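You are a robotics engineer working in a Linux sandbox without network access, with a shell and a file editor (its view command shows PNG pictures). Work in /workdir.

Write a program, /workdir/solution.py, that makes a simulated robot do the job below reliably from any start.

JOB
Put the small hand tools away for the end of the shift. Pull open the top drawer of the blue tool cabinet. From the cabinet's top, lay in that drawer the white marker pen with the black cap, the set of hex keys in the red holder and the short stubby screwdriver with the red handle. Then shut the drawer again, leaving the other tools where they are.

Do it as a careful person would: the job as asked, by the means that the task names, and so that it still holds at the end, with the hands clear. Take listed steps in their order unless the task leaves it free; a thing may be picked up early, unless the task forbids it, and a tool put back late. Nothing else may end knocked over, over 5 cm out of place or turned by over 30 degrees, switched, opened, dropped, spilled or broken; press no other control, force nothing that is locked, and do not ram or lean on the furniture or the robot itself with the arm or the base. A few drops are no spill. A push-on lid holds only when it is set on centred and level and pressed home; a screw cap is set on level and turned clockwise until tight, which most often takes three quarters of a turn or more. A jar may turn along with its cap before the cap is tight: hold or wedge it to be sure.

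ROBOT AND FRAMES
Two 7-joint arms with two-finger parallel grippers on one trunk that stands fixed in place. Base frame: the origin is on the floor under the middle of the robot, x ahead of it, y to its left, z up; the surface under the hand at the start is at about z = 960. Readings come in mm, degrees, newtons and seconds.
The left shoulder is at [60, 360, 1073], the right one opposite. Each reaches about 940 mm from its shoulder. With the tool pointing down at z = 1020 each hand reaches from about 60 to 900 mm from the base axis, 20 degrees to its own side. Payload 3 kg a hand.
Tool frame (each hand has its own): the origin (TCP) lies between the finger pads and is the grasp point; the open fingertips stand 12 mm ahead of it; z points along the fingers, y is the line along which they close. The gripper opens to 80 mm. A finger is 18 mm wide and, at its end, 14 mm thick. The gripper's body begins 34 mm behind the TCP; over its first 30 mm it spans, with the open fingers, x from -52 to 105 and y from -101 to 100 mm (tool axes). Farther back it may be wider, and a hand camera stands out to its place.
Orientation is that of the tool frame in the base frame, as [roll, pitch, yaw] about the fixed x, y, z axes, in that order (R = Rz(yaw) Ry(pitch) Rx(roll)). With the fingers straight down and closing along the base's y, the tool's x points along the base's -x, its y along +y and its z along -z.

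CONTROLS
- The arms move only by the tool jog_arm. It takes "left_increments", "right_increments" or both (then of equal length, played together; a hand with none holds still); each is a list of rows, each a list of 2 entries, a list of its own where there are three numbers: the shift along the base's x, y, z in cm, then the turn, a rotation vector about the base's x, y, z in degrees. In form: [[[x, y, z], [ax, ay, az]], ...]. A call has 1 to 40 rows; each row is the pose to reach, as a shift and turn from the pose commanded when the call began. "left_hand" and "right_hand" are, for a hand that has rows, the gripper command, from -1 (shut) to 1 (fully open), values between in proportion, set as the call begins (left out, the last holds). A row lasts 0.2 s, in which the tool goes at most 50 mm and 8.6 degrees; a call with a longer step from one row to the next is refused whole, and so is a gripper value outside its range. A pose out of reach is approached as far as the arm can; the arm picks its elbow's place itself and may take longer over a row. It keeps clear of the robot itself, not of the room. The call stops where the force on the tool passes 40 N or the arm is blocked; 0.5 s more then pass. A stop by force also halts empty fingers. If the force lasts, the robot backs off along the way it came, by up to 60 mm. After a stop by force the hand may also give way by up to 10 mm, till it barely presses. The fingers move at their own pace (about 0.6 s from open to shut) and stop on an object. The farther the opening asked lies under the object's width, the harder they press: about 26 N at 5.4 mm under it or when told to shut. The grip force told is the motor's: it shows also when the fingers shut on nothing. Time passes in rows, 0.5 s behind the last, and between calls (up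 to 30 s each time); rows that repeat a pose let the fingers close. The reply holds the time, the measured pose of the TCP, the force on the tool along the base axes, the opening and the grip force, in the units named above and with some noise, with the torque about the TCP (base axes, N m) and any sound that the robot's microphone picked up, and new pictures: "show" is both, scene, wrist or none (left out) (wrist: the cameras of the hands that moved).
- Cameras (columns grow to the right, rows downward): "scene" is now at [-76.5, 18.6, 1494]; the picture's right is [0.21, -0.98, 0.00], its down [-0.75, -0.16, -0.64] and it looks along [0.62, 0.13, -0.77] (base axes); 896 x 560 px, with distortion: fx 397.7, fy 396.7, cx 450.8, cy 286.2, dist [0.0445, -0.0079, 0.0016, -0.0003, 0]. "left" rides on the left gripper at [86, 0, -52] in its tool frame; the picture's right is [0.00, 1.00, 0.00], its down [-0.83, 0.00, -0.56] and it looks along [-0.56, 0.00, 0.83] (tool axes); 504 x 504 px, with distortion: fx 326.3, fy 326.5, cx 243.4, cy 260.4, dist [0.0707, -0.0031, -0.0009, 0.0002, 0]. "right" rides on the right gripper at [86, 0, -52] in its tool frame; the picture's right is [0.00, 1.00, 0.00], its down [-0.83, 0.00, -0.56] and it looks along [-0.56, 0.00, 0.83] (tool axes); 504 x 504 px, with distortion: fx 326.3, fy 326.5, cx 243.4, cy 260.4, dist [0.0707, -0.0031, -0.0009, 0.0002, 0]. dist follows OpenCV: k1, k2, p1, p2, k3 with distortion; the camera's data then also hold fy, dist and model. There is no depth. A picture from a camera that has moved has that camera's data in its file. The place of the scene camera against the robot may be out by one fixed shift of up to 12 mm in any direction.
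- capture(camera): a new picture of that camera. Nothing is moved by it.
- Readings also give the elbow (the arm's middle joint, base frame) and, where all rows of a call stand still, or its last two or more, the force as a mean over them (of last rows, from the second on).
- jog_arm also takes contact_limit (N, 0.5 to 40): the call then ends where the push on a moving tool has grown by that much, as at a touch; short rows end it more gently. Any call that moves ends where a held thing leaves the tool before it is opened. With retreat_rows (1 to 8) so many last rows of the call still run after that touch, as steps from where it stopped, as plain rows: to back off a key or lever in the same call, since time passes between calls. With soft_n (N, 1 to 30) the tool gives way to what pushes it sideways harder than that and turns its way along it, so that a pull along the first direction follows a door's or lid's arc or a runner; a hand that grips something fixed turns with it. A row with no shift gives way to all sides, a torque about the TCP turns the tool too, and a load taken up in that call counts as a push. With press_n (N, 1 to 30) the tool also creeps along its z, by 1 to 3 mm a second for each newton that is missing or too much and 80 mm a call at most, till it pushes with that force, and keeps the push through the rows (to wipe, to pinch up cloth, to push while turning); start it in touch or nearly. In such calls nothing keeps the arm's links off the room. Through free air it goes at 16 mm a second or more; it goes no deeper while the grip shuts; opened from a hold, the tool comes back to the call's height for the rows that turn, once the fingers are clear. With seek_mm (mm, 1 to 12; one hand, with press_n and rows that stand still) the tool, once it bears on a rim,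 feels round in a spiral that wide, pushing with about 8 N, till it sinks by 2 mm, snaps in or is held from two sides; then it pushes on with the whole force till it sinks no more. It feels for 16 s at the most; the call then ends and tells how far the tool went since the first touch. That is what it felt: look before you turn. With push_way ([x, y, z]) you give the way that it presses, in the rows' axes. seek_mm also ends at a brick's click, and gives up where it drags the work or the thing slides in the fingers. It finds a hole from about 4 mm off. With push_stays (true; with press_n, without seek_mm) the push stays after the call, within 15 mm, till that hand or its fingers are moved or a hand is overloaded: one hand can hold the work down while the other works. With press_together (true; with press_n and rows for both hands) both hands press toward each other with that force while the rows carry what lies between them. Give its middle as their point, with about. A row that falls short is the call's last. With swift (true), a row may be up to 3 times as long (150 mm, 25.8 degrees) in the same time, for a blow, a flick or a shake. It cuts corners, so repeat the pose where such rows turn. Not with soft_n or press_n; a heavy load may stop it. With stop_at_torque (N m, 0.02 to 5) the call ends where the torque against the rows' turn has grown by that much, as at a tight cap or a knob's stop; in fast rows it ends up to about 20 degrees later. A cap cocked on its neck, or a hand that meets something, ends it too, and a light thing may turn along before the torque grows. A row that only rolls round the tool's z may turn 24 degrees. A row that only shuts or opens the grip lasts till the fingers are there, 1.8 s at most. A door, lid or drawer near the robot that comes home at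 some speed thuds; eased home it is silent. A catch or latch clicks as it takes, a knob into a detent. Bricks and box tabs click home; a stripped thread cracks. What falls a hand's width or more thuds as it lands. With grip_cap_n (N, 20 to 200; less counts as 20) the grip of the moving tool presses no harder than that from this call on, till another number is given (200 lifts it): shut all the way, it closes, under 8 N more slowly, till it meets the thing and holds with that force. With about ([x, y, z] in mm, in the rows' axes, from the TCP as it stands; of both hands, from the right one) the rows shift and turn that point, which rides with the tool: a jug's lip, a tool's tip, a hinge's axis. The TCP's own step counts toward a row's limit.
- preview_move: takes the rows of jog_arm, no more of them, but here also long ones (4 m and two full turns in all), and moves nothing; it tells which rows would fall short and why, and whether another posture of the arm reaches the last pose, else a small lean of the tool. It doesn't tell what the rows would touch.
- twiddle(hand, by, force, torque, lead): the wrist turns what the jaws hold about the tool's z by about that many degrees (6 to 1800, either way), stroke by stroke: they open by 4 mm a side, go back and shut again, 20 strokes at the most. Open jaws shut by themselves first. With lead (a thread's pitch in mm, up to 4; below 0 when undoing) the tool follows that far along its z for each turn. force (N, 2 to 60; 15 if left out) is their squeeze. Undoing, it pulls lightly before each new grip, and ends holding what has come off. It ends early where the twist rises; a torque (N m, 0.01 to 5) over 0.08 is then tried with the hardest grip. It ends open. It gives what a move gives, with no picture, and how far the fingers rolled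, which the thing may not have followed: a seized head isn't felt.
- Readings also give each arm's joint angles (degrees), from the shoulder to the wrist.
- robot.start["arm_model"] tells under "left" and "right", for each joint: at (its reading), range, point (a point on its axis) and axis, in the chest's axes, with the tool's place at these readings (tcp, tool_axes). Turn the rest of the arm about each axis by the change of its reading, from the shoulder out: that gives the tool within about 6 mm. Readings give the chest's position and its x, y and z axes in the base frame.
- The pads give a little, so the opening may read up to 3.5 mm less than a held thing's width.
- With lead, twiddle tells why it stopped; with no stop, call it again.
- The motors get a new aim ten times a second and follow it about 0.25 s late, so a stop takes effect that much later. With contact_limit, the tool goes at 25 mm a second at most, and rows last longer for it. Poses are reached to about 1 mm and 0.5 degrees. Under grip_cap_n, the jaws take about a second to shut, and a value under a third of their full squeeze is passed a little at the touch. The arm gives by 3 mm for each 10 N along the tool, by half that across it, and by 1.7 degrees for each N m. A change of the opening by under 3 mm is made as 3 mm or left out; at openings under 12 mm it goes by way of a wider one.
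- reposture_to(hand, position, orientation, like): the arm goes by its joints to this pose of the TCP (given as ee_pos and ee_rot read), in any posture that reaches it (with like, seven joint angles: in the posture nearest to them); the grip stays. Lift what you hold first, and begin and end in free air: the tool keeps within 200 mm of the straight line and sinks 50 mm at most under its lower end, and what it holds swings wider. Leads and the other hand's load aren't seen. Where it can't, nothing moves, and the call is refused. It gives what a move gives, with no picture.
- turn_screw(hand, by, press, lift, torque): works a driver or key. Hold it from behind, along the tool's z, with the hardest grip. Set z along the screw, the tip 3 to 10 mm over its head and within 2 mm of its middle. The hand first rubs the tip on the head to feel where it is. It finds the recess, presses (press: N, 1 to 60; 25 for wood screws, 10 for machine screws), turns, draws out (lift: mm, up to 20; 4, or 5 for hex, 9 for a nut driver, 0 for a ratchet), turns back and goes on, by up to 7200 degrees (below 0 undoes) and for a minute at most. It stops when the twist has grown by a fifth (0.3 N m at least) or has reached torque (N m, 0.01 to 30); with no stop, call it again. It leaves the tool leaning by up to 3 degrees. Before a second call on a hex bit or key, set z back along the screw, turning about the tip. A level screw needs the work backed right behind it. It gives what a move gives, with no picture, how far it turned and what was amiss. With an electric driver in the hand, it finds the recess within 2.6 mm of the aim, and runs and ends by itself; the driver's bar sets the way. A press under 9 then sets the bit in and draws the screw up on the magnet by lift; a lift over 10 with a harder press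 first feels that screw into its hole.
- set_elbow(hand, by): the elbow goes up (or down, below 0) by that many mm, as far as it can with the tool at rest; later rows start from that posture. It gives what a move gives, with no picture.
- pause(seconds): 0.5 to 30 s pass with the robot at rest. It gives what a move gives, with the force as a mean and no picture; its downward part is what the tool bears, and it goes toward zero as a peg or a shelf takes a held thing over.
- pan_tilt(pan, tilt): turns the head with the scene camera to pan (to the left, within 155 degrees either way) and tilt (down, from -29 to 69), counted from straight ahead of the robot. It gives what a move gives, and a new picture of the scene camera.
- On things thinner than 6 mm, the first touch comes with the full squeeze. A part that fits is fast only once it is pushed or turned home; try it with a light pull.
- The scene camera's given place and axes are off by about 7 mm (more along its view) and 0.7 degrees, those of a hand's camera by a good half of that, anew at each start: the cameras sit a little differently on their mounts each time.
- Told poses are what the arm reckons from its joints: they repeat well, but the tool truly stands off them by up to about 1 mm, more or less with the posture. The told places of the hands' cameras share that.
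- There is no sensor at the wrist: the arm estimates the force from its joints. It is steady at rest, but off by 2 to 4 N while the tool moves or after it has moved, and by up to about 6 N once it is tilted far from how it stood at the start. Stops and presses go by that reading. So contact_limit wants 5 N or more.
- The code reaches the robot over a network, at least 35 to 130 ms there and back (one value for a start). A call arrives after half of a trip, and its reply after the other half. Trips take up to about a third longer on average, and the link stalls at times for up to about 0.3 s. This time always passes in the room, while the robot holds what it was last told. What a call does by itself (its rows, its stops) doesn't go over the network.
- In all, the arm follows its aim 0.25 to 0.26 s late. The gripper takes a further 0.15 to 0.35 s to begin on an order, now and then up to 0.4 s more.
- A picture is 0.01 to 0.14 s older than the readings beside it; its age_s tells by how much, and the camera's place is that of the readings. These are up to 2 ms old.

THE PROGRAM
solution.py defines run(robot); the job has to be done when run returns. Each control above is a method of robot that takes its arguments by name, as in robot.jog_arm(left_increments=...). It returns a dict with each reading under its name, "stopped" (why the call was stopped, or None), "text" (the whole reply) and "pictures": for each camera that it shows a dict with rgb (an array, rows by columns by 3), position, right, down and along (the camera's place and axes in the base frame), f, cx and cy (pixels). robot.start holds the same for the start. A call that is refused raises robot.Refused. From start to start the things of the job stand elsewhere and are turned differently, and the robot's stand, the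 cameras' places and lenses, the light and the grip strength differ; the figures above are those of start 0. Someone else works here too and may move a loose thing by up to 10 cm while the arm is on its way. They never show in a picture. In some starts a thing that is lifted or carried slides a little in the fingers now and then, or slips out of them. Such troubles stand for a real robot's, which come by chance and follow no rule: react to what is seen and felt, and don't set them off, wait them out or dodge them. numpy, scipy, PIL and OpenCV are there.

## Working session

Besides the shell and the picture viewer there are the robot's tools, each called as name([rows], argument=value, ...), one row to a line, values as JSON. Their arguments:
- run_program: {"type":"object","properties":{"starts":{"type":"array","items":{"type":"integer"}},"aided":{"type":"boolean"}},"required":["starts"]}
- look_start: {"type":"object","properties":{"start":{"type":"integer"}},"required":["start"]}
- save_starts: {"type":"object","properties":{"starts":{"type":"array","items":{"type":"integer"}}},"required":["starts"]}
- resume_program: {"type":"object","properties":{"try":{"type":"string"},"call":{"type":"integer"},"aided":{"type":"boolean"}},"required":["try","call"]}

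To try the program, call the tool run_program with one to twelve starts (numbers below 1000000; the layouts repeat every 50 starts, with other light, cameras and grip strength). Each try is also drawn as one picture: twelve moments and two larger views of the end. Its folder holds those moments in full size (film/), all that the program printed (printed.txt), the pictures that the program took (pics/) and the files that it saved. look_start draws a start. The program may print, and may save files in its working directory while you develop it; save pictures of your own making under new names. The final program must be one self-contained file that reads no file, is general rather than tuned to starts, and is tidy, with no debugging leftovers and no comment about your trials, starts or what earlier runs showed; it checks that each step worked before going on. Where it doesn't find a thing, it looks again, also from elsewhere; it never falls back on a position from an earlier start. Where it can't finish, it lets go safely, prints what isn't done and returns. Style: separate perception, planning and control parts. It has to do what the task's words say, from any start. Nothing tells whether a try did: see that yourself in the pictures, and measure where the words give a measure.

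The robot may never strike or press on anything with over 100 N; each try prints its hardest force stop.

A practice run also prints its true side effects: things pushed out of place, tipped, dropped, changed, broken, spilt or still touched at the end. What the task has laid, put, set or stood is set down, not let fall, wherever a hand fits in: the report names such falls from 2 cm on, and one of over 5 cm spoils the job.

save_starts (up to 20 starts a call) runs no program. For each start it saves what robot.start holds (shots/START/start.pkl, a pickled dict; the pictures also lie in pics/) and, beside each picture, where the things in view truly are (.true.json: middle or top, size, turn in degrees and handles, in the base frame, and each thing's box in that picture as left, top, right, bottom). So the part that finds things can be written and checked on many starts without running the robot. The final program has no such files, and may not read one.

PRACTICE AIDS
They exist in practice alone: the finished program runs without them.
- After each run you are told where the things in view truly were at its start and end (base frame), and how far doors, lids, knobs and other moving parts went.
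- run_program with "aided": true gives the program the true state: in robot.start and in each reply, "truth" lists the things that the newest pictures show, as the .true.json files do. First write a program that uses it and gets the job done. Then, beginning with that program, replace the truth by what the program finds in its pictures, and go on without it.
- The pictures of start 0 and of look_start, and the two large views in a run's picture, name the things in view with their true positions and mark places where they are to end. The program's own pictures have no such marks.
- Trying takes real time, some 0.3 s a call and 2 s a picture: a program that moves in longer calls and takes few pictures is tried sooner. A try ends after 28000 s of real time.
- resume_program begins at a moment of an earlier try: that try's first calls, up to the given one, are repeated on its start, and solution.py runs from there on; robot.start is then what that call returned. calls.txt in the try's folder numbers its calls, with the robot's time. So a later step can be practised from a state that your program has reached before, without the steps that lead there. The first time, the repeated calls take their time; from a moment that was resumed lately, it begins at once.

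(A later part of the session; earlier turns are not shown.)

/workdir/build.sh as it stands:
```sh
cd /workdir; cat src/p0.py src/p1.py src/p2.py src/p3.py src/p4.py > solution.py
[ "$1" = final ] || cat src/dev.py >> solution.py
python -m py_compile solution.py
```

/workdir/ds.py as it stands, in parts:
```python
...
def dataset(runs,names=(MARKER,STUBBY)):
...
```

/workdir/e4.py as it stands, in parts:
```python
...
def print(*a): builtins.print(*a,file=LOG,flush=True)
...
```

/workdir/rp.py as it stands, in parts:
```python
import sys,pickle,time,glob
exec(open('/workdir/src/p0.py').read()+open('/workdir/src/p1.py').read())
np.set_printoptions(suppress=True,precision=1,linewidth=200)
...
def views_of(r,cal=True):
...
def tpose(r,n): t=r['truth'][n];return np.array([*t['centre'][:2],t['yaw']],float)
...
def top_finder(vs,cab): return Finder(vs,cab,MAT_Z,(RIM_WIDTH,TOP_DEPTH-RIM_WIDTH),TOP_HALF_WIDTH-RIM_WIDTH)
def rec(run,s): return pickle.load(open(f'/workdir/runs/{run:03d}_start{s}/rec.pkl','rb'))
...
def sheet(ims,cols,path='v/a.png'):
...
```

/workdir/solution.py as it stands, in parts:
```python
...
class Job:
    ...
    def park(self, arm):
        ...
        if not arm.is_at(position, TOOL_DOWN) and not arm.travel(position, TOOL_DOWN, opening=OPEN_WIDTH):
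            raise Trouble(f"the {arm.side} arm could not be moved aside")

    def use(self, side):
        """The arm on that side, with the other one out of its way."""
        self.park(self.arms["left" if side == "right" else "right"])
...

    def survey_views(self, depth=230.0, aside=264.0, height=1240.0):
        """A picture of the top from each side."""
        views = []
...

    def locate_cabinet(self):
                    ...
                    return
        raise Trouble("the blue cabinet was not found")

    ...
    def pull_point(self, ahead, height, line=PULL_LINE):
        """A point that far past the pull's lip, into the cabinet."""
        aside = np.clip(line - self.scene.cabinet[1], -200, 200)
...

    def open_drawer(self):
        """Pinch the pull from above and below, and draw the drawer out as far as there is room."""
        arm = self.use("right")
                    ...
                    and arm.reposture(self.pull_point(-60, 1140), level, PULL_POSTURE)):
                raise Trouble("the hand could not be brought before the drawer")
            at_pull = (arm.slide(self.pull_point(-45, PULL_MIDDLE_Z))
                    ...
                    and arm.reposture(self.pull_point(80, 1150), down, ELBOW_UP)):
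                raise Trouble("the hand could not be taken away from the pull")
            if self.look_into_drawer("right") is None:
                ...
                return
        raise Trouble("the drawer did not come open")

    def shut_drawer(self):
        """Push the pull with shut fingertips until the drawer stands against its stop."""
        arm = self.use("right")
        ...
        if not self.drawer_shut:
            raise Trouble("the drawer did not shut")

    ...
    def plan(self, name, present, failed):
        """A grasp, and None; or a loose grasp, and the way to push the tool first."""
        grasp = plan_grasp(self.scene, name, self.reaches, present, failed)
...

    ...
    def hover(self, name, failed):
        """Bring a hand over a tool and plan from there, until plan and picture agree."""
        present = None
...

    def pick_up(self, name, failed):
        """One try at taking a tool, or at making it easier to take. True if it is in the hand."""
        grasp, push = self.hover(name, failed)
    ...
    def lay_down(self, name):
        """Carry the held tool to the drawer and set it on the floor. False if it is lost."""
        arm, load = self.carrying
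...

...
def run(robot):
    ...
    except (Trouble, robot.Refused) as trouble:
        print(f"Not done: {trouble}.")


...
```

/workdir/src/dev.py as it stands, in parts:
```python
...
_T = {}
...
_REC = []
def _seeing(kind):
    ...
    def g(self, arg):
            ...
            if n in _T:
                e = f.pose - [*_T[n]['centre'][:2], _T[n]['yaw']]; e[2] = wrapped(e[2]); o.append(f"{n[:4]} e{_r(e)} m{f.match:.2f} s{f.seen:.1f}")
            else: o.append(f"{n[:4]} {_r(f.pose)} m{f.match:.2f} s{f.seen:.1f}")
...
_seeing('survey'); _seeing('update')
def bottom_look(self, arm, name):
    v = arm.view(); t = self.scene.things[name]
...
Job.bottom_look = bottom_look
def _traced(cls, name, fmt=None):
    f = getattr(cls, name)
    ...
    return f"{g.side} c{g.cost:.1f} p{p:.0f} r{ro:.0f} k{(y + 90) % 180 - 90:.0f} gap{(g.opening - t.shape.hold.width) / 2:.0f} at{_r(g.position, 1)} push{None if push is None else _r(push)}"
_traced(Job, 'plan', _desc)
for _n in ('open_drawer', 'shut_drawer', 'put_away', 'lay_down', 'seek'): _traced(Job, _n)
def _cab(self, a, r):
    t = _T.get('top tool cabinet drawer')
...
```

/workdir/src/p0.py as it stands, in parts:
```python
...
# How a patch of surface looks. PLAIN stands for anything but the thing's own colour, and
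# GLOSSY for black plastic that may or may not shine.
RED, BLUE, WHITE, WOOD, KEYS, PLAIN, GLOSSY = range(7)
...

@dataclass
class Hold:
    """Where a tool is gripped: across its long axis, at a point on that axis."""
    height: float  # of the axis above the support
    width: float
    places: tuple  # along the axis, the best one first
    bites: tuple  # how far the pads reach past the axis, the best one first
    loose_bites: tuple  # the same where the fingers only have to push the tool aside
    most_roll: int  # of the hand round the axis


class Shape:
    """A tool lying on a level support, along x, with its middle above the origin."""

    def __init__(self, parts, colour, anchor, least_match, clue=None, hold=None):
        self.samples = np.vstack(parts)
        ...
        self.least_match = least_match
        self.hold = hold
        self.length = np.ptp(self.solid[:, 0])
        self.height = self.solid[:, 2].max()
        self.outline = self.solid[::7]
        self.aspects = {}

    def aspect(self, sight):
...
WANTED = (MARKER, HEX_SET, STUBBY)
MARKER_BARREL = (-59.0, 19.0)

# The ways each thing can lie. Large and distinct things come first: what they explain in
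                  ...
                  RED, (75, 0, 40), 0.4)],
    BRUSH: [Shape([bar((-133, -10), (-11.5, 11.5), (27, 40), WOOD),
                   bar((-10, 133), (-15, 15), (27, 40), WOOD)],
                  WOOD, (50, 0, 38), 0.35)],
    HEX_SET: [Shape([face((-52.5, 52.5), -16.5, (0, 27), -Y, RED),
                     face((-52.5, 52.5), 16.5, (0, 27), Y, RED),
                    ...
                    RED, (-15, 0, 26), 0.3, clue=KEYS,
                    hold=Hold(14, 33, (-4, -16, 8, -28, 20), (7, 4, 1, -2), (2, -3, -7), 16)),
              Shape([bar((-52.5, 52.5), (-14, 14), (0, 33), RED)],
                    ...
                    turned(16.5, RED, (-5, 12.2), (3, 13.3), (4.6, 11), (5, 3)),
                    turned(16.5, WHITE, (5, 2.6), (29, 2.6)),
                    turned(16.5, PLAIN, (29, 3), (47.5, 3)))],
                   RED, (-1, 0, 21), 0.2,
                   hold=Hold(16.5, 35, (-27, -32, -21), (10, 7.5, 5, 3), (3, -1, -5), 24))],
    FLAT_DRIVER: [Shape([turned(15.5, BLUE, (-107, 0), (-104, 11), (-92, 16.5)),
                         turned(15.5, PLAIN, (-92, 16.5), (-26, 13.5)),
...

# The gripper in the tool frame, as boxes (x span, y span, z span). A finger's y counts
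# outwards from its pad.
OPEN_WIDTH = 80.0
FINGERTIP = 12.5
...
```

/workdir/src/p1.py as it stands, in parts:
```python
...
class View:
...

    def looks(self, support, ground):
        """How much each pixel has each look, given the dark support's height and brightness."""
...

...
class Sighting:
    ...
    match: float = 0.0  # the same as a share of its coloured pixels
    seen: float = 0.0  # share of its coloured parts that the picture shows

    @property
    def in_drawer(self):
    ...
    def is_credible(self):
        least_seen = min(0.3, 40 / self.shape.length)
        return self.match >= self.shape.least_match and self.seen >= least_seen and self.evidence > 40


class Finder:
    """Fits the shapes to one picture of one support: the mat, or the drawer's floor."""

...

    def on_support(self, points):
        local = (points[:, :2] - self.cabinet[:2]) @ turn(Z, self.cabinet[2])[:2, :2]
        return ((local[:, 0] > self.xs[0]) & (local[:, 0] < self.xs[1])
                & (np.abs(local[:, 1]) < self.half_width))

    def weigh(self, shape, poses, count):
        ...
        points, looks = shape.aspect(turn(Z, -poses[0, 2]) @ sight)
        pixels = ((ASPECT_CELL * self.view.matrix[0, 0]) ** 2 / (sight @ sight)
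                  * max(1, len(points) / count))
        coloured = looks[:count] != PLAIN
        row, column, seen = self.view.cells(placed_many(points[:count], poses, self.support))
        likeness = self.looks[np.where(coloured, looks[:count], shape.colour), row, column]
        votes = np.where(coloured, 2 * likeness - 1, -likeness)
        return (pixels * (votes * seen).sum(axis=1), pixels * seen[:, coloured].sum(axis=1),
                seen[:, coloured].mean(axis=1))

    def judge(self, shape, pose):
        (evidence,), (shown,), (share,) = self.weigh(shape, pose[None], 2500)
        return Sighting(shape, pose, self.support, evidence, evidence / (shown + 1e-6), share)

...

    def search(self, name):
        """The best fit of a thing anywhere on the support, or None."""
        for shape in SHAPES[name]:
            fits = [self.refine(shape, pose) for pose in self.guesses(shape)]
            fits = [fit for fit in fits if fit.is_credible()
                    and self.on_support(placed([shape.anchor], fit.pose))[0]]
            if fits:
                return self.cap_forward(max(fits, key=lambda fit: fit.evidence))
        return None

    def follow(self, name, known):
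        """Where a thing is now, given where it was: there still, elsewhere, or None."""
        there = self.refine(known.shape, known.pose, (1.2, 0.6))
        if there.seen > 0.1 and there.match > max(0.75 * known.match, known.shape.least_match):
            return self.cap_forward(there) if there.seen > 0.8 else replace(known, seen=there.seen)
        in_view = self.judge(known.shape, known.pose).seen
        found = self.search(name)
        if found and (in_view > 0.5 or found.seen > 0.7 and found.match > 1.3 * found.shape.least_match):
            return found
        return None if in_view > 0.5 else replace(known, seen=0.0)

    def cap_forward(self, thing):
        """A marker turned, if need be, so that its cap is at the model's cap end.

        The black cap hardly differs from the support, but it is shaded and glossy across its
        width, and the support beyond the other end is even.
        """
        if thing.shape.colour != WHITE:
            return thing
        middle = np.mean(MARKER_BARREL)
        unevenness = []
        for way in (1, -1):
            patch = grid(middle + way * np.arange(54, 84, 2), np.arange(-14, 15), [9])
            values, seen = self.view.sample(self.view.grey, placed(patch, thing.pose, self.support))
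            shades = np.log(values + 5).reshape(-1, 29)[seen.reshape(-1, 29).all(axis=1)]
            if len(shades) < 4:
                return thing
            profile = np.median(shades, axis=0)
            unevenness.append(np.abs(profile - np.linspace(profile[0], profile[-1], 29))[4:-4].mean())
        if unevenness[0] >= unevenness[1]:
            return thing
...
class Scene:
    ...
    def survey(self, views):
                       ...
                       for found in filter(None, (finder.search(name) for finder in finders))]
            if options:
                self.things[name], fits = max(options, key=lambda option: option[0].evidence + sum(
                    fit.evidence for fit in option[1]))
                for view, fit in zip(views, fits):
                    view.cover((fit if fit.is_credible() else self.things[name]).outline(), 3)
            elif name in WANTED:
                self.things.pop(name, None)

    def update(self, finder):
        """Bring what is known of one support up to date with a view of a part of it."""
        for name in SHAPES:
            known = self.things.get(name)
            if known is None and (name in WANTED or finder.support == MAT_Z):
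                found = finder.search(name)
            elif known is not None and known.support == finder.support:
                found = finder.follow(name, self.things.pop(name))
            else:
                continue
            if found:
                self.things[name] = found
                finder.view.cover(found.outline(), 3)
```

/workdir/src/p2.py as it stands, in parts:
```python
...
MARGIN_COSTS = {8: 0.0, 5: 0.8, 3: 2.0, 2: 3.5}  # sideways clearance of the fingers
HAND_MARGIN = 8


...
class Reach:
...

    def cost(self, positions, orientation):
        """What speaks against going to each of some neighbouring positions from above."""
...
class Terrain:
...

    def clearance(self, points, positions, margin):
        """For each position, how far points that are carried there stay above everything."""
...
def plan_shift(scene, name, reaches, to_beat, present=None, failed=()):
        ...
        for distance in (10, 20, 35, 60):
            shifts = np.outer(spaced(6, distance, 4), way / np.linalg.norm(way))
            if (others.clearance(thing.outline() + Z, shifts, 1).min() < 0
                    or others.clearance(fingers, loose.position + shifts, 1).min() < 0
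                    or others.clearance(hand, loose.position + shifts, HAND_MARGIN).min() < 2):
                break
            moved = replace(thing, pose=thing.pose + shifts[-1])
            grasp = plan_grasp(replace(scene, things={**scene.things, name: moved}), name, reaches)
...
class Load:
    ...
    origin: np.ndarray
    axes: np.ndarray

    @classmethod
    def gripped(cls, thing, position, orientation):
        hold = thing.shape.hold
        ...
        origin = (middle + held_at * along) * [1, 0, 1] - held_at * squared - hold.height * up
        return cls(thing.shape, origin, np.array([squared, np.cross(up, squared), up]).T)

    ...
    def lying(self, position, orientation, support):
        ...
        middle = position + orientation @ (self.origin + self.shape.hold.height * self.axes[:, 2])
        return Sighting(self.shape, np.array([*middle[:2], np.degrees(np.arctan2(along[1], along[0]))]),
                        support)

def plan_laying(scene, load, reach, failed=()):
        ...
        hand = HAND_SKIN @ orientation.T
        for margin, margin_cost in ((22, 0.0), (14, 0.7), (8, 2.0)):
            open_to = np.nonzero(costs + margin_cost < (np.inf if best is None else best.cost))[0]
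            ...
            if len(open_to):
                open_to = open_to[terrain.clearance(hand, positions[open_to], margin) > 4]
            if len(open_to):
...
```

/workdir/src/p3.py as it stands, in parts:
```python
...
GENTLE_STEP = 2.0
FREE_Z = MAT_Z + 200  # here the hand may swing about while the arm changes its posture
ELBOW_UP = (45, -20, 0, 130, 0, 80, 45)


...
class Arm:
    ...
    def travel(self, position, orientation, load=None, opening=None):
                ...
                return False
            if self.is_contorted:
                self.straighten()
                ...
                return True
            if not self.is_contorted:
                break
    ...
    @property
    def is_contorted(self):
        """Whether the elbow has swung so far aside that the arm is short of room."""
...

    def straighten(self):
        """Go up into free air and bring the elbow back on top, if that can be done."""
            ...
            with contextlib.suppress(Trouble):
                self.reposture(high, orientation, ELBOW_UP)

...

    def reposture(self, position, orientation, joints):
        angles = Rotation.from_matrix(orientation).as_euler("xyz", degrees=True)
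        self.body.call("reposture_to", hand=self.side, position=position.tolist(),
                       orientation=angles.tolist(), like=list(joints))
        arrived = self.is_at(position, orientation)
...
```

View /workdir/v/a.png

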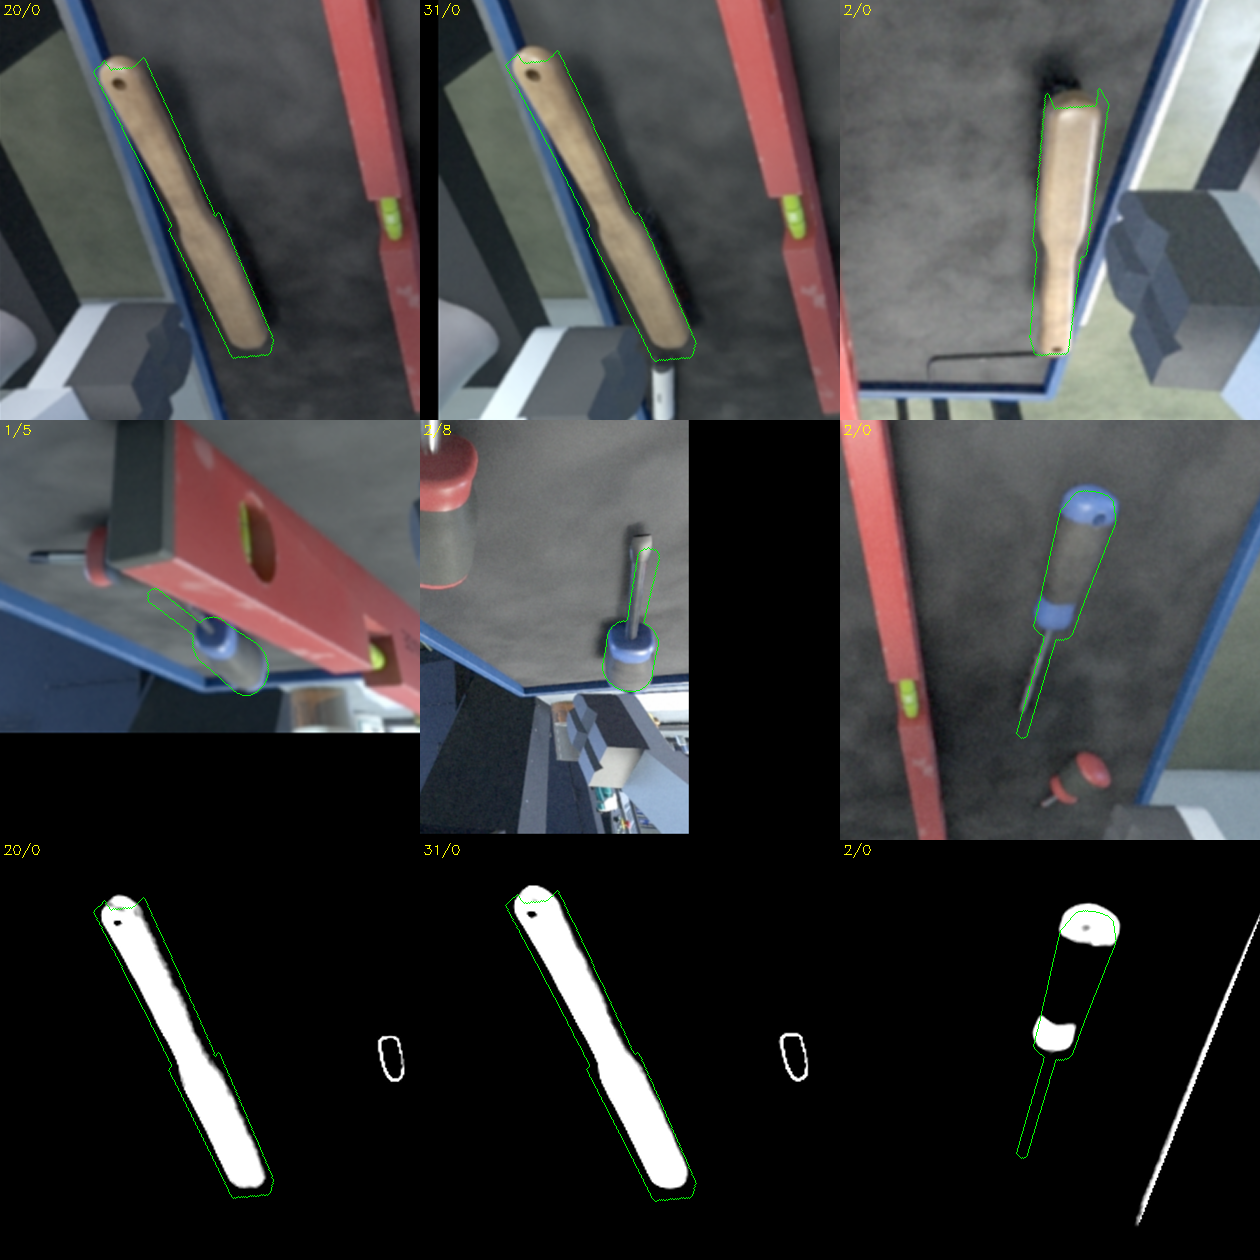

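```bash
cd /workdir; python - <<'EOF'
def sub(p,a,b,n=1):
    assert p.count(a)>=1,a
    return p.replace(a,b) if n==0 else p.replace(a,b,n)
def between(p,a,b,new):
    i=p.index(a);j=p.index(b,i);return p[:i]+new+p[j:]
# ---------------- models
p=open('src/p0.py').read()
p=sub(p,"# GLOSSY for black plastic that may or may not shine.","# GLOSSY for steel and black plastic, which may or may not shine.")
p=sub(p,'''class Shape:
''','''@dataclass
class Tip:
    """The glossy front part that tells a tool's ends apart, as a stretch of its axis."""
    start: tuple
    end: tuple
    radius: float
    pivot: float  # turned end for end about this x, the coloured parts look much the same


class Shape:
''')
p=sub(p,"clue=None, hold=None):","clue=None, hold=None, tip=None):")
p=sub(p,"        self.hold = hold\n","        self.hold = hold\n        self.tip = tip\n")
p=sub(p,"        self.height = self.solid[:, 2].max()\n","")
p=sub(p,"MARKER_BARREL = (-59.0, 19.0)\n","")
p=between(p,"    BRUSH: [Shape","    HEX_SET: [Shape",'''    BRUSH: [Shape([bar((-133, -15), (-8.5, 8.5), (32, 40), WOOD),
                   bar((-15, 128), (-12.5, 12.5), (31, 40), WOOD),
                   bar((-135, 135), (-15, 15), (20, 30), GLOSSY)],
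                  WOOD, (50, 0, 38), 0.35)],
''')
p=sub(p,'''                    turned(16.5, WHITE, (5, 2.6), (29, 2.6)),
                    turned(16.5, PLAIN, (29, 3), (47.5, 3)))],''','''                    turned(16.5, GLOSSY, (5, 3), (47.5, 3)))],''')
p=sub(p,"(3, -1, -5), 24))],","(3, -1, -5), 24),\n                   tip=Tip((10, 0, 13.3), (27, 0, 11.8), 5, -21))],")
p=between(p,"    FLAT_DRIVER: [Shape","}\n\n# The gripper",'''    FLAT_DRIVER: [Shape([turned(15.5, BLUE, (-109, 0), (-106, 11), (-94, 16.5)),
                         turned(15.5, PLAIN, (-94, 16.5), (-27, 13)),
                         turned(15.5, BLUE, (-27, 13), (-9, 12.5)),
                         turned(15.5, PLAIN, (-9, 3), (107, 3))],
                        BLUE, (-18, 0, 24), 0.3)],
    MARKER: [Shape([turned(9, GLOSSY, (-67.5, 7), (-59, 8)),
                    turned(9, WHITE, (-59, 9), (19, 9)),
                    turned(9, GLOSSY, (19, 9.5), (67.5, 9))],
                   WHITE, (-20, 0, 13), 0.35,
                   hold=Hold(9, 18, (-2, -14, 8, -28, 30, -42), (5.5, 4, 2.5, 1), (0, -3.5), 16),
                   tip=Tip((34, 0, 9), (62, 0, 9), 13, -20))],
''')
p=p.replace("hold=Hold(14, 33,","hold=Hold(14, 35,")
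open('src/p0.py','w').write(p)

# ---------------- perception
p=open('src/p1.py').read()
p=sub(p,'''    def looks(self, support, ground):''','''    def streaks(self, start, end, radius):
        """How strongly fine streaks run along a line, within a radius of it; None if unseen."""
        across = np.cross(end - start, self.position - start)
        offsets = np.arange(-radius - 5, radius + 5.1, 0.5)
        strip = (np.linspace(start, end, 24)[:, None]
                 + offsets[:, None] * across / np.linalg.norm(across)).astype(np.float32)
        inner = np.abs(offsets) <= radius
        rows = self.cells(strip)[2][:, inner].all(axis=1)
        if rows.sum() < 7:
            return None
        rgb = cv2.remap(self.rgb, *self.pixels(strip)[:2], cv2.INTER_LINEAR)
        shade = np.log(rgb.mean(axis=2) + 8)
        detail = shade - cv2.GaussianBlur(shade, (21, 1), 2.5)
        coloured = (np.ptp(rgb, axis=2) > 0.4 * (rgb.max(axis=2) + 10)).astype(np.uint8)
        coloured = cv2.erode(coloured, np.ones((1, 7), np.uint8))
        detail[cv2.dilate(coloured, np.ones((3, 19), np.uint8)) > 0] = 0
        return np.abs(np.median(detail[rows][:, inner], axis=0)).mean()

    def looks(self, support, ground):''')
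p=sub(p,'''    seen: float = 0.0  # share of its coloured parts that the picture shows
''','''    seen: float = 0.0  # share of its coloured parts that the picture shows
    sureness: float = 0.0  # that it points this way and not the other, as log odds
''')
p=sub(p,'''    def on_support(self, points):
''','''    def on_support(self, points, slack=0.0):
''')
p=sub(p,'''        return ((local[:, 0] > self.xs[0]) & (local[:, 0] < self.xs[1])
                & (np.abs(local[:, 1]) < self.half_width))''','''        return ((local[:, 0] > self.xs[0] - slack) & (local[:, 0] < self.xs[1] + slack)
                & (np.abs(local[:, 1]) < self.half_width + slack))''')
p=between(p,"        pixels = ((ASPECT_CELL","    def judge(",'''        coloured = looks[:count] != PLAIN
        there = placed_many(points[:count], poses, self.support)
        pixels = ((ASPECT_CELL * self.view.matrix[0, 0]) ** 2 * max(1, len(points) / count)
                  / ((there[0] - self.view.position) ** 2).sum(axis=1))
        row, column, seen = self.view.cells(there)
        likeness = self.looks[np.where(coloured, looks[:count], shape.colour), row, column]
        votes = np.where(coloured, 2 * likeness - 1, -likeness)
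        return (votes * seen) @ pixels, (seen & coloured) @ pixels, seen[:, coloured].mean(axis=1)

''')
p=between(p,"    def search(self, name):","@dataclass\nclass Scene",'''    def search(self, name):
        """The best fit of a thing anywhere on the support, or None."""
        for shape in SHAPES[name]:
            fits = [self.refine(shape, pose) for pose in self.guesses(shape)]
            fits = [fit for fit in fits if fit.is_credible() and self.on_support(
                placed(shape.outline[shape.coloured], fit.pose), RIM_WIDTH).mean() > 0.85]
            if fits:
                return max(fits, key=lambda fit: fit.evidence)
        return None

    def follow(self, name, known):
        """Where a thing is now, given where it was: there still, elsewhere, or None."""
        in_view = self.judge(known.shape, known.pose).seen
        fit = self.refine(known.shape, known.pose, (2.5, 1.2, 0.6))
        if fit.seen < 0.1 or fit.match < max(0.75 * known.match, known.shape.least_match):
            found = self.search(name)
            if found and found.evidence > fit.evidence and (in_view > 0.5 or found.is_clear()):
                return self.oriented(found, known)
            if in_view > 0.5 and not fit.is_credible():
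                return None
        if fit.seen > 0.8 and fit.is_credible():
            return self.oriented(fit, known)
        return replace(known, seen=fit.seen if fit.is_credible() else 0.0)

    def oriented(self, thing, known=None):
        """The fit, turned end for end if this picture and the earlier ones speak for that."""
        shape, tip = thing.shape, thing.shape.tip
        if tip is None:
            return thing
        x, y, _ = placed([[2 * tip.pivot, 0, 0]], thing.pose)[0]
        other = self.refine(shape, np.array([x, y, thing.pose[2] + 180]), (2.5, 1.2, 0.6))
        odds = 3 * (thing.match - other.match)
        for sign, fit in ((1, thing), (-1, other)):
            streaks = self.view.streaks(*placed([tip.start, tip.end], fit.pose, self.support), tip.radius)
            if streaks is not None:
                odds += sign * np.clip(np.log(streaks / 0.01 + 1e-6), -1.2, 1.5)
        if known is not None:
            alike = np.cos(np.radians(thing.pose[2] - known.pose[2]))
            odds += known.sureness * np.sign(alike) * (abs(alike) > 0.8)
        return replace(thing if odds >= 0 else other, sureness=min(abs(odds), 2.2))


''')
p=sub(p,'''self.seen >= least_seen and self.evidence > 40
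''','''self.seen >= least_seen and self.evidence > 40

    def is_clear(self):
        return self.seen > 0.7 and self.match > 1.3 * self.shape.least_match
''')
p=between(p,"            if options:\n","            elif name in WANTED:",'''            if options:
                best, fits = max(options, key=lambda option: option[0].evidence + sum(
                    fit.evidence for fit in option[1]))
                known = None
                for finder, fit in sorted(zip(finders, fits), key=lambda pair: pair[1].evidence):
                    if fit.is_credible():
                        known = fit = finder.oriented(fit, known)
                    finder.view.cover((fit if fit.is_credible() else best).outline(), 3)
                self.things[name] = known or best
''')
p=between(p,"            if known is None and (name in WANTED","            if found:\n",'''            if known is None and (name in WANTED or finder.support == MAT_Z):
                found = finder.search(name)
                found = finder.oriented(found) if found and found.seen > 0.5 else None
            elif known is not None and known.support == finder.support:
                found = finder.follow(name, self.things.pop(name))
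                if name not in WANTED and not (found and found.is_clear()):
                    found = known
            else:
                continue
''')
open('src/p1.py','w').write(p)
p=open('src/p0.py').read()
p=sub(p,"        self.outline = self.solid[::7]\n","        self.outline = self.solid[::7]\n        self.coloured = self.samples[::7, 6] < PLAIN  # of the outline's points\n")
open('src/p0.py','w').write(p)

# ---------------- planning
p=open('src/p2.py').read()
p=sub(p,'''            shifts = np.outer(spaced(6, distance, 4), way / np.linalg.norm(way))
            if (others.clearance(thing.outline() + Z, shifts, 1).min() < 0
                    or others.clearance(fingers, loose.position + shifts, 1).min() < 0
                    or others.clearance(hand, loose.position + shifts, HAND_MARGIN).min() < 2):
                break
''','''            shifts = np.outer(spaced(0, distance, 4), way / np.linalg.norm(way))
            overlaps = (others.gaps(thing.outline() + Z, shifts, 1) < 0).sum(axis=1)
            if ((np.diff(overlaps) > 0).any()
                    or others.clearance(fingers, loose.position + shifts[2:], 1).min() < 0
                    or others.clearance(hand, loose.position + shifts, HAND_MARGIN).min() < 2):
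                break
''')
p=between(p,"    def clearance(self","\n\n@dataclass\nclass HandPose",'''    def gaps(self, points, positions, margin):
        """For each position, how far points that are carried there stay above everything."""
        if margin not in self.widened:
            disc = cv2.getStructuringElement(cv2.MORPH_ELLIPSE, (2 * margin + 1, 2 * margin + 1))
            self.widened[margin] = cv2.dilate(self.heights, disc)
        there = positions[:, None] + points
        return there[..., 2] - self.widened[margin][self.cells(there)]

    def clearance(self, points, positions, margin):
        return self.gaps(points, positions, margin).min(axis=1)
''')
p=sub(p,"((22, 0.0), (14, 0.7), (8, 2.0)):","LAYING_MARGIN_COSTS.items():")
p=sub(p,"terrain.clearance(hand, positions[open_to], margin) > 4]","terrain.clearance(hand, positions[open_to], min(margin, 14)) > 4]")
p=sub(p,"HAND_MARGIN = 8\n","LAYING_MARGIN_COSTS = {42: 0.0, 32: 0.4, 22: 0.9, 14: 1.8, 8: 3.2}  # and of a tool in the drawer\nHAND_MARGIN = 8\n")
p=sub(p,'''    def cost(self, positions, orientation):''','''    def posture(self, position, orientation):
        """Rough joint angles for a pose with the elbow on top."""
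        heading, twist = self.heading(position, orientation)
        return [self.sign * heading - twist, 0, 0, 110, 0, 75, -twist]

    def cost(self, positions, orientation):''')
p=sub(p,'''    axes: np.ndarray

    @classmethod''','''    axes: np.ndarray
    sureness: float

    @classmethod''')
p=sub(p,"np.array([squared, np.cross(up, squared), up]).T)","np.array([squared, np.cross(up, squared), up]).T, thing.sureness)")
p=sub(p,'''        return Sighting(self.shape, np.array([*middle[:2], np.degrees(np.arctan2(along[1], along[0]))]),
                        support)''','''        pose = np.array([*middle[:2], np.degrees(np.arctan2(along[1], along[0]))])
        return Sighting(self.shape, pose, support, match=0.6, sureness=self.sureness)''')
open('src/p2.py','w').write(p)

# ---------------- control
p=open('src/p3.py').read()
p=sub(p,"ELBOW_UP = (45, -20, 0, 130, 0, 80, 45)\n","")
p=sub(p,"self.is_contorted","self.swing > MOST_SWING",1)
p=sub(p,"if not self.is_contorted:","if self.swing <= MOST_SWING:")
p=between(p,"    def is_contorted","    def straighten",'''    def swing(self):
        """How far the elbow has swung aside."""
        return abs(self.reading("joint angles")[2])

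''')
p=sub(p,"self.reposture(high, orientation, ELBOW_UP)","self.reposture(high, orientation)")
p=sub(p,"def reposture(self, position, orientation, joints):\n","def reposture(self, position, orientation, joints=None):\n        \"\"\"Go to a pose by the joints, with the elbow on top or nearest to given joint angles.\"\"\"\n        joints = joints or self.reach.posture(position, orientation)\n")
p=sub(p,"like=list(joints))","like=[float(joint) for joint in joints])")
p=sub(p,"changes its posture\n","changes its posture\nMOST_SWING = 70.0  # of the elbow, before the arm runs short of room\n")
open('src/p3.py','w').write(p)
EOF
cat > src/p4.py <<'EOF'
# ======================================================================================
# The job
# ======================================================================================

HEAD_ANGLES = ((8, 52), (-10, 45), (25, 45), (0, 62))
STANDPOINTS = ((230, 264, 1240), (330, 200, 1180), (120, 200, 1200))  # depth, aside, height
AWKWARD = 5.0  # a grasp that costs more is worth making room for
PULL_SLANT = 10.0  # of the level hand against the drawer's runners
PULL_POSTURE = (45, -8, 30, 139, -112, 64, 48)
PULL_LINE, PUSH_LINE = 140.0, 20.0  # base y at which the right arm has room to work the drawer
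PUSH_PITCH = -20.0


@dataclass
class Carry:
    """A tool in a hand, and where it was taken from."""
    name: str
    arm: Arm
    load: Load
    grasp: HandPose
    source: Sighting


class Job:
    def __init__(self, robot):
        self.body = Body(robot)
        self.arms = {side: Arm(self.body, side) for side in ("left", "right")}
        self.reaches = [arm.reach for arm in self.arms.values()]
        self.scene = None
        self.carry = None
        self.failures = []  # grasps that did not work, each with the pose of its tool then
        self.drawer_is_shut = True
        self.troubles = {}

    # Looking

    def park(self, arm):
        position = arm.reach.shoulder + [360, -200 * arm.reach.sign, 170]
        if not (arm.is_at(position, TOOL_DOWN) or arm.travel(position, TOOL_DOWN, opening=OPEN_WIDTH)):
            raise Trouble(f"the {arm.side} arm could not be moved aside")

    def use(self, side):
        """The arm on that side, with the other one out of its way."""
        self.park(self.arms["left" if side == "right" else "right"])
        return self.arms[side]

    def survey_views(self, depth, aside, height):
        """A picture of the top from each side."""
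        views = []
        for arm in self.arms.values():
            orientation = hand_frame(self.scene.cabinet[2] + 90 * arm.reach.sign)
            position = self.scene.point(depth, -aside * arm.reach.sign, height)
            arm.travel(arm.reach.pulled_in(position, orientation), orientation, opening=OPEN_WIDTH)
            views.append(arm.view())
        return views

    def locate_cabinet(self):
        for attempt, angles in enumerate(HEAD_ANGLES):
            if attempt:
                for arm in self.arms.values():
                    self.park(arm)
            guess = find_cabinet(self.body.head_view(*angles))
            if guess is not None:
                self.scene = Scene(guess)
                views = self.survey_views(*STANDPOINTS[0])
                cabinet = refine_cabinet(views, guess)
                if cabinet is not None:
                    self.scene.cabinet = cabinet
                    self.scene.survey(views)
                    return
        raise Trouble("the blue cabinet was not found")

    def look_into_drawer(self, side, aside=0.0):
        """Note what lies in the drawer. True if it is seen to be open."""
        arm = self.use(side)
        arm.travel(self.scene.point(45 - self.scene.opening, aside, FREE_Z + 10),
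                   hand_frame(self.scene.cabinet[2]), opening=OPEN_WIDTH)
        if arm.swing > MOST_SWING / 2:
            arm.straighten()
        view = arm.view()
        opening = drawer_opening(view, self.scene.cabinet)
        if opening is not None:
            self.scene.opening = opening
        if self.scene.opening > 70:
            self.scene.update(self.scene.drawer_finder(view))
        return opening is not None

    def look_down(self, arm, into_drawer):
        view = arm.view()
        if into_drawer:
            self.scene.update(self.scene.drawer_finder(view))
        else:
            self.scene.cabinet = nudge_cabinet(view, self.scene.cabinet)
            self.scene.update(self.scene.top_finder(view))

    def seek(self, name):
        """Look for a thing in the drawer and on the top, from one place after another."""
        for standpoint, aside in zip(STANDPOINTS, (0, -90, 90)):
            if name not in self.scene.things:
                self.look_into_drawer("right", aside)
            if name not in self.scene.things:
                self.park(self.arms["right"])
                self.scene.survey(self.survey_views(*standpoint))
        if name not in self.scene.things:
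            raise Trouble("it was not found")

    # The drawer

    def pull_point(self, ahead, height, line=PULL_LINE):
        """A point that far past the pull's lip, into the cabinet."""
        aside = np.clip(line - self.scene.cabinet[1], -200, 200)
        return self.scene.point(ahead - PULL_DEPTH - self.scene.opening, aside, height)

    def open_drawer(self):
        """Pinch the pull from above and below, and draw the drawer out as far as there is room."""
        arm = self.use("right")
        down = hand_frame(self.scene.cabinet[2])
        level = turn(Z, self.scene.cabinet[2] + PULL_SLANT - 90) @ turn(X, -90)
        outward = -turn(Z, self.scene.cabinet[2])[:, 0]
        wanted = min(250.0, self.scene.cabinet[0] - PULL_DEPTH - 155)
        for depth in (5, 12, 0):
            if not (arm.travel(self.pull_point(-60, 1150), down, opening=56)
                    and arm.reposture(self.pull_point(-60, 1140), level, PULL_POSTURE)):
                raise Trouble("the hand could not be brought before the drawer")
            at_pull = (arm.slide(self.pull_point(-45, PULL_MIDDLE_Z))
                       and arm.slide(self.pull_point(depth, PULL_MIDDLE_Z), TOUCH_STEP, contact_limit=10))
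            if at_pull:
                arm.set_opening(0)
            if at_pull and abs(arm.width - PULL_HEIGHT) < 5:
                self.drawer_is_shut = False
                start = arm.aim[0]
                arm.slide(start + 20 * outward, TOUCH_STEP)
                arm.slide(start + (wanted - self.scene.opening) * outward, 16)
                self.scene.opening += (arm.pose[0] - start) @ outward
            arm.set_opening(56)
            arm.slide(self.pull_point(-22, PULL_MIDDLE_Z), 10)
            if not (arm.slide(self.pull_point(-22, 1140))
                    and arm.reposture(self.pull_point(80, 1150), down)):
                raise Trouble("the hand could not be taken away from the pull")
            if not (self.look_into_drawer("right") or self.look_into_drawer("right", -90)):
                self.scene.opening = 0.0
            if self.scene.opening > wanted - 25:
                return
        raise Trouble("the drawer did not come open")

    def shut_drawer(self):
        """Push the pull with shut fingertips until the drawer stands against its stop."""
        arm = self.use("right")
        orientation = hand_frame(self.scene.cabinet[2], PUSH_PITCH)
        tip = orientation @ [-9, 0, FINGERTIP]
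        inward = turn(Z, self.scene.cabinet[2])[:, 0]
        for line in (PUSH_LINE, PUSH_LINE - 60, PUSH_LINE + 50):
            start = self.pull_point(-22, PULL_MIDDLE_Z, line) - tip
            home = self.pull_point(self.scene.opening, PULL_MIDDLE_Z, line) - tip
            if (arm.travel(above(start, orientation), orientation, opening=0)
                    and arm.slide(start + 40 * Z) and arm.slide(start, TOUCH_STEP, contact_limit=10)):
                arm.slide(home - 25 * inward, TOUCH_STEP, contact_limit=20)
                for force in (12, 22):
                    at_stop = not arm.slide(home + 20 * inward, GENTLE_STEP, contact_limit=force)
                self.scene.opening = max((home - arm.pose[0]) @ inward, 0.0)
                self.drawer_is_shut = at_stop and self.scene.opening < 10
                arm.slide(arm.aim[0] - min(40, (arm.aim[0] - start) @ inward) * inward, 15)
            arm.rise()
            if self.drawer_is_shut:
                return
        raise Trouble("the drawer did not shut")

    # Taking a tool

    def plan(self, name, present=None):
        """A grasp, and None; or a loose grasp, and the way to push the tool first."""
        failed = [grasp for grasp, pose in self.failures
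                  if np.linalg.norm(pose[:2] - self.scene.things[name].pose[:2]) < 10]
        grasp = plan_grasp(self.scene, name, self.reaches, present, failed)
        if grasp is None or grasp.cost > AWKWARD:
            to_beat = np.inf if grasp is None else grasp.cost - 2.5
            shift = plan_shift(self.scene, name, self.reaches, to_beat, present, failed)
            if shift:
                return shift
        return grasp, None

    def is_hemmed_in(self, name):
        """Whether a tool would be much easier to take once the other wanted ones are gone."""
        if name not in self.scene.things:
            return False
        grasp, _ = self.plan(name)
        if grasp and grasp.cost < AWKWARD:
            return False
        alone = {other: thing for other, thing in self.scene.things.items()
                 if other == name or other not in WANTED}
        scene = replace(self.scene, things=alone)
        easier = (plan_grasp(scene, name, self.reaches, loose=loose) for loose in (False, True))
        return any(option and (grasp is None or option.cost < grasp.cost - 3) for option in easier)

    def hover(self, name):
        """Bring a hand over a tool and plan from there, until plan and picture agree."""
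        present = None
        for _ in range(7):
            if name not in self.scene.things:
                self.seek(name)
                present = None
            thing = self.scene.things[name]
            grasp, push = self.plan(name, present)
            if grasp is None:
                raise Trouble("no hand can get at it")
            if (present and present.side == grasp.side
                    and np.linalg.norm(present.position - grasp.position) < 30
                    and angle_between(present.orientation, grasp.orientation) < 20):
                if thing.seen > 0.4:
                    return grasp, push
                self.failures.append((grasp, thing.pose))
                del self.scene.things[name]
                continue
            arm, present = self.use(grasp.side), grasp
            if not arm.travel(above(grasp.position, grasp.orientation), grasp.orientation,
                              opening=OPEN_WIDTH):
                self.failures.append((grasp, thing.pose))
                present = None
            self.look_down(arm, thing.in_drawer)
        raise Trouble("it could not be sighted from above")

    def lies_between_fingers(self, arm, thing):
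        """False if a last look shows that the tool is no longer where the hand has gone."""
        view = arm.view()
        finder = self.scene.drawer_finder(view) if thing.in_drawer else self.scene.top_finder(view)
        fit = finder.refine(thing.shape, thing.pose, (1.2, 0.6))
        return fit.seen < 0.25 or fit.match > 0.1

    def pick_up(self, name, look_again):
        """One try at taking a tool, or at making it easier to take. True if it is in the hand."""
        grasp, push = self.hover(name)
        arm, thing = self.arms[grasp.side], self.scene.things[name]
        width = thing.shape.hold.width
        if arm.travel(above(grasp.position, grasp.orientation), grasp.orientation):
            arm.set_opening(grasp.opening)
            arm.slide(grasp.position, TOUCH_STEP, contact_limit=8)
        if (np.linalg.norm(arm.pose[0] - grasp.position) > 3
                or look_again and not self.lies_between_fingers(arm, thing)):
            self.failures.append((grasp, thing.pose))
        elif push is not None:
            arm.set_opening(width + 4)
            if not arm.slide(grasp.position + push, 3, contact_limit=10):
                self.failures.append((grasp, thing.pose))
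            thing.pose = thing.pose + (arm.pose[0] - grasp.position) * [1, 1, 0]
            arm.set_opening(width + 12)
        elif self.lift(name, arm, grasp):
            return True
        else:
            self.failures.append((grasp, thing.pose))
            arm.set_opening(grasp.opening)
        arm.rise()
        arm.set_opening(OPEN_WIDTH)
        self.look_down(arm, thing.in_drawer)
        return False

    def lift(self, name, arm, grasp):
        """Shut the fingers on a tool and take it up. True if it has come along."""
        thing = self.scene.things[name]
        arm.set_opening(0)
        if not -8 < arm.width - thing.shape.hold.width < 22:
            return False
        self.carry = Carry(name, arm, Load.gripped(thing, *arm.pose), grasp, thing)
        arm.slide(arm.aim[0] + 8 * Z, GENTLE_STEP)
        if self.still_held():
            arm.rise(self.carry.load.outline())
        if self.still_held():
            del self.scene.things[name]
        return self.still_held()

    def still_held(self):
        if self.carry and self.carry.arm.width < self.carry.load.shape.hold.width - 9:
            self.carry = None
        return self.carry is not None

    # Laying it down

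    def lower(self, position):
        """Lower the load until it bears on something. Returns how far above position that is."""
        arm = self.carry.arm
        arm.slide(position + 60 * Z, CARRY_STEP / 2)
        if self.still_held():
            arm.slide(position + 12 * Z, TOUCH_STEP, contact_limit=8)
        for force in (6, 12):
            if self.still_held() and arm.pose[0][2] > position[2] + 4:
                arm.slide(position - 5 * Z, GENTLE_STEP, contact_limit=force)
        return arm.pose[0][2] - position[2]

    def release(self, thing, opening):
        arm = self.carry.arm
        self.scene.things[self.carry.name] = thing
        self.carry = None
        arm.set_opening(opening)
        arm.slide(arm.aim[0] + 40 * Z, 10)

    def lay_down(self):
        """Carry the held tool to the drawer and set it on the floor. False if it is lost."""
        arm, load = self.carry.arm, self.carry.load
        outline, failed, heights = load.outline(), [], []
        for _ in range(4):
            spot = plan_laying(self.scene, load, arm.reach, failed)
            if spot is None:
                break
            over = above(spot.position, spot.orientation, outline)
            edge = over + (self.scene.opening / 2 + 40) * turn(Z, self.scene.cabinet[2])[:, 0]
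            arrived = all(arm.travel(point, spot.orientation, outline) and self.still_held()
                          for point in ([over] if failed else [edge, over]))
            height = self.lower(spot.position) if arrived else np.inf
            if not self.still_held():
                return False
            # A tool that has slid down in the fingers meets the floor early, at every spot alike.
            if height < 12 or height < 40 and any(abs(height - other) < 4 for other in heights):
                self.release(load.lying(*arm.pose, DRAWER_FLOOR_Z), spot.opening)
                return True
            failed.append(spot)
            heights.append(height)
        raise Trouble("it could not be laid in the drawer")

    def put_back(self):
        """Set a tool that is still in a hand down where it was taken from."""
        if self.still_held():
            arm, grasp = self.carry.arm, self.carry.grasp
            outline = self.carry.load.outline()
            arm.travel(above(grasp.position, grasp.orientation, outline), grasp.orientation, outline)
            if self.still_held():
                self.lower(np.r_[arm.aim[0][:2], grasp.position[2]])
            if self.still_held():
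                self.release(self.carry.source, grasp.opening)
            arm.rise()

    # The whole

    def is_in_drawer(self, name):
        return bool(self.scene) and name in self.scene.things and self.scene.things[name].in_drawer

    def put_away(self, name):
        """Bring a tool into the drawer. One that slips from the hand is taken up and laid again."""
        for attempt in range(9):
            if self.pick_up(name, look_again=attempt < 4):
                side = self.carry.arm.side
                laid = self.lay_down()
                self.look_into_drawer(side)
                self.seek(name)
                if laid and self.is_in_drawer(name):
                    return
        raise Trouble("it could not be brought to the drawer")

    def put_all_away(self):
        """The tools in their order, but one that is hemmed in waits for its neighbours."""
        for attempt in range(3):
            for name in WANTED:
                if self.is_in_drawer(name) or attempt == 0 and self.is_hemmed_in(name):
                    continue
                try:
                    self.put_away(name)
                except Trouble as trouble:
                    self.troubles[name] = trouble
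                    self.put_back()

    def do(self):
        try:
            self.locate_cabinet()
            self.open_drawer()
            self.put_all_away()
            self.shut_drawer()
        except Trouble as trouble:
            self.troubles["job"] = trouble
        for arm in self.arms.values():
            with contextlib.suppress(Trouble):
                self.put_back()
                self.park(arm)

    def left_undone(self):
        undone = [f"the {name} is not in the drawer ({self.troubles.get(name, 'it was not reached')})"
                  for name in WANTED if not self.is_in_drawer(name)]
        if not self.drawer_is_shut:
            undone.append("the drawer is not shut")
        if "job" in self.troubles:
            undone.append(str(self.troubles["job"]))
        return undone


def run(robot):
    job = Job(robot)
    job.do()
    undone = job.left_undone()
    print("Not done: " + "; ".join(undone) if undone else "The three tools are in the shut drawer.")
EOF
python - <<'EOF'
p=open('/workdir/src/dev.py').read()
i=p.index("def bottom_look");j=p.index("def _traced(")
p=p[:i]+'''_lb = Job.lies_between_fingers
def lies_between_fingers(self, arm, t):
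    got = []
    def view(): got.append(Arm.view(arm)); return got[0]
    arm.view = view; ok = _lb(self, arm, t); del arm.view
    v = got[0]; name = [n for n in SHAPES if t.shape in SHAPES[n]][0]
    f = self.scene.drawer_finder(v) if t.in_drawer else self.scene.top_finder(v)
    b = f.refine(t.shape, t.pose, (1.2, 0.6))
    e = _r(t.pose[:2] - _T[name]['centre'][:2]) if name in _T else None
    log('BOT%d' % len(_REC), name[:4], ok, f"m{b.match:.2f} s{b.seen:.2f} d{_r(b.pose - t.pose)} e{e}")
    _REC.append(dict(kind='bottom', name=name, views=[v.meta], cabinet=self.scene.cabinet, opening=self.scene.opening, support=t.support, before={n: (SHAPES[n].index(t.shape), t.pose.copy(), t.support, t.match) for n, t in self.scene.things.items()}, truth=dict(_T)))
    _pickle.dump(_REC, open('rec.pkl', 'wb'))
    return ok
Job.lies_between_fingers = lies_between_fingers
'''+p[j:]
p=p.replace('''m{f.match:.2f} s{f.seen:.1f}")''','''m{f.match:.2f}" + (f" s{f.seen:.1f}" if f.seen < 0.95 else "") + (f" u{f.sureness:.1f}" if f.shape.tip and f.sureness < 2.1 else ""))''')
p=p.replace("_traced(Job, 'plan', _desc)","_traced(Job, 'plan', _desc)\n_traced(Job, 'lower', lambda s, a, r: '%.1f' % r)\n_traced(Arm, 'straighten', lambda s, a, r: _r(s.reading('joint angles')))")
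p=p.replace("'lay_down', 'seek')","'lay_down', 'seek', 'put_back')")
open('/workdir/src/dev.py','w').write(p)
EOF
sh build.sh; cat > u6.py <<'EOF'
# replay surveys and updates on recorded views
exec(open('rp.py').read())
for run in eval(sys.argv[1]):
  for d in sorted(glob.glob(f'runs/{run:03d}_start*/rec.pkl')):
    for i,r in enumerate(pickle.load(open(d,'rb'))):
        if r['kind']=='bottom' or (len(sys.argv)>2 and r['kind']!=sys.argv[2]): continue
        sc=Scene(r['cabinet'],r['opening']);vs=views_of(r)
        sc.things={n:Sighting(SHAPES[n][b[0]],b[1],b[2],match=b[3]) for n,b in r['before'].items()}
        if r['kind']=='survey': sc.survey(vs)
        else: sc.update(sc.top_finder(vs[0]) if r['support']==MAT_Z else sc.drawer_finder(vs[0]))
        o=[]
        for n in SHAPES:
            f=sc.things.get(n)
            if f is None:
                if n in r['truth'] and support_of(r,n)==r['support'] and (r['kind']=='survey' or n in r['before']): o.append(n[:4]+' MISSING')
                continue
            if f.support!=r['support'] or f.seen<.05 or n not in r['truth']: continue
            e=f.pose-tpose(r,n);e[2]=wrapped(e[2]) if n not in (LEVEL,HEX_SET,BRUSH) else (e[2]+90)%180-90
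            if np.hypot(*e[:2])>(6 if n in WANTED else 10) or abs(e[2])>8 or f.match<f.shape.least_match+.15 or (f.shape.tip and f.sureness<1): o.append(f"{n[:4]} e{e.round()} m{f.match:.2f} s{f.seen:.1f} u{f.sureness:.1f}")
        if o: print(d[5:-8],i,r['kind'],int(r['support']),' | '.join(o))
EOF
time python u6.py "[17,19]"
```

```text
017_start0 4 update 960 hex  e[-4.  9.  0.] m0.75 s1.0 u0.0
017_start0 7 update 852 hex  e[-5. -3.  0.] m0.73 s1.0 u0.0
017_start1 3 update 852 mark e[2. 2. 1.] m0.76 s1.0 u0.6
017_start1 5 update 960 hex  e[3. 7. 1.] m0.82 s0.7 u0.0 | stub e[-1. -4. -0.] m0.60 s0.3 u0.0 | flat e[-16. -34. -10.] m0.77 s0.8 u0.0
017_start1 7 update 852 mark e[-1.  1. -1.] m0.82 s1.0 u0.2
017_start1 9 update 852 mark e[ 1.  1. -0.] m0.76 s1.0 u0.8
017_start2 0 survey 960 stub e[-3.  9.  5.] m0.74 s0.9 u2.2
017_start3 3 update 852 mark e[-0.  1. -0.] m0.79 s1.0 u0.8
017_start3 5 update 852 mark e[-0.  1. -0.] m0.81 s1.0 u1.0
017_start3 7 update 852 mark e[1. 2. 1.] m0.82 s1.0 u0.6
019_start12 6 update 852 mark e[-1.  2.  1.] m0.74 s1.0 u0.4
019_start12 9 update 852 mark e[-1.  2. -1.] m0.73 s1.0 u1.0
019_start12 12 update 852 stub e[  9. -10. -35.] m0.53 s1.0 u1.0
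019_start12 14 update 852 stub e[  8. -12. -33.] m0.52 s1.0 u0.8 | mark e[-1.  4.  2.] m0.72 s1.0 u0.4
019_start12 15 survey 960 wire e[  40. -148.    7.] m0.63 s0.2 u0.0
019_start17 0 survey 960 stub e[-1. -0. -9.] m0.76 s1.0 u2.2
019_start20 8 survey 960 stub e[ -0.  -3. -10.] m0.86 s1.0 u2.2
019_start20 12 survey 960 stub e[ -1.  -3. -10.] m0.85 s1.0 u2.2
019_start20 14 survey 960 stub e[-1. -3. -9.] m0.82 s1.0 u2.2
019_start20 18 survey 960 stub e[-1. -2. -9.] m0.84 s1.0 u2.2
real	1m2.332s
user	1m0.738s
sys	0m1.692s
```

```bash
cd /workdir; cat > u7.py <<'EOF'
exec(open('ds.py').read())
ims=[]
for tag,kind,n,F,tp in dataset([17,19],(HEX_SET,)):
    S=SHAPES[n][0];a=F.refine(S,tp,(2.5,1.2,.6))
    if a.seen<.9 or kind=='survey' or (kind=='drawer' and len(ims)%4!=3): continue
    b=F.refine(S,tp+[0,0,180],(2.5,1.2,.6))
    # rectify on the top plane
    g=grid(np.arange(-26,26,.2),np.arange(-62,62,.2))[:,::-1];P=placed(np.c_[g,np.full(len(g),26)],tp,F.support).astype(np.float32).reshape(260,620,3)
    u,w,_=F.view.pixels(P);im=cv2.remap(F.view.rgb,u,w,cv2.INTER_CUBIC).clip(0,255)
    im=(255*(im[...,::-1]/255)**(1/1.4)).astype(np.uint8).copy()
    for x in range(-50,51,10): cv2.line(im,(310+5*x,250),(310+5*x,259),(0,255,0),1)
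    for y in range(-20,21,10): cv2.line(im,(0,130+5*y),(9,130+5*y),(0,255,0),1)
    ims.append(label(im,f"{tag} {kind} {a.match:.2f}/{b.match:.2f} cam{(F.view.position-placed([[0,0,0]],tp,F.support)[0])@turn(Z,tp[2])}"))
sheet(ims[:8],2)
EOF
python u7.py
```

```text
(no output)
```

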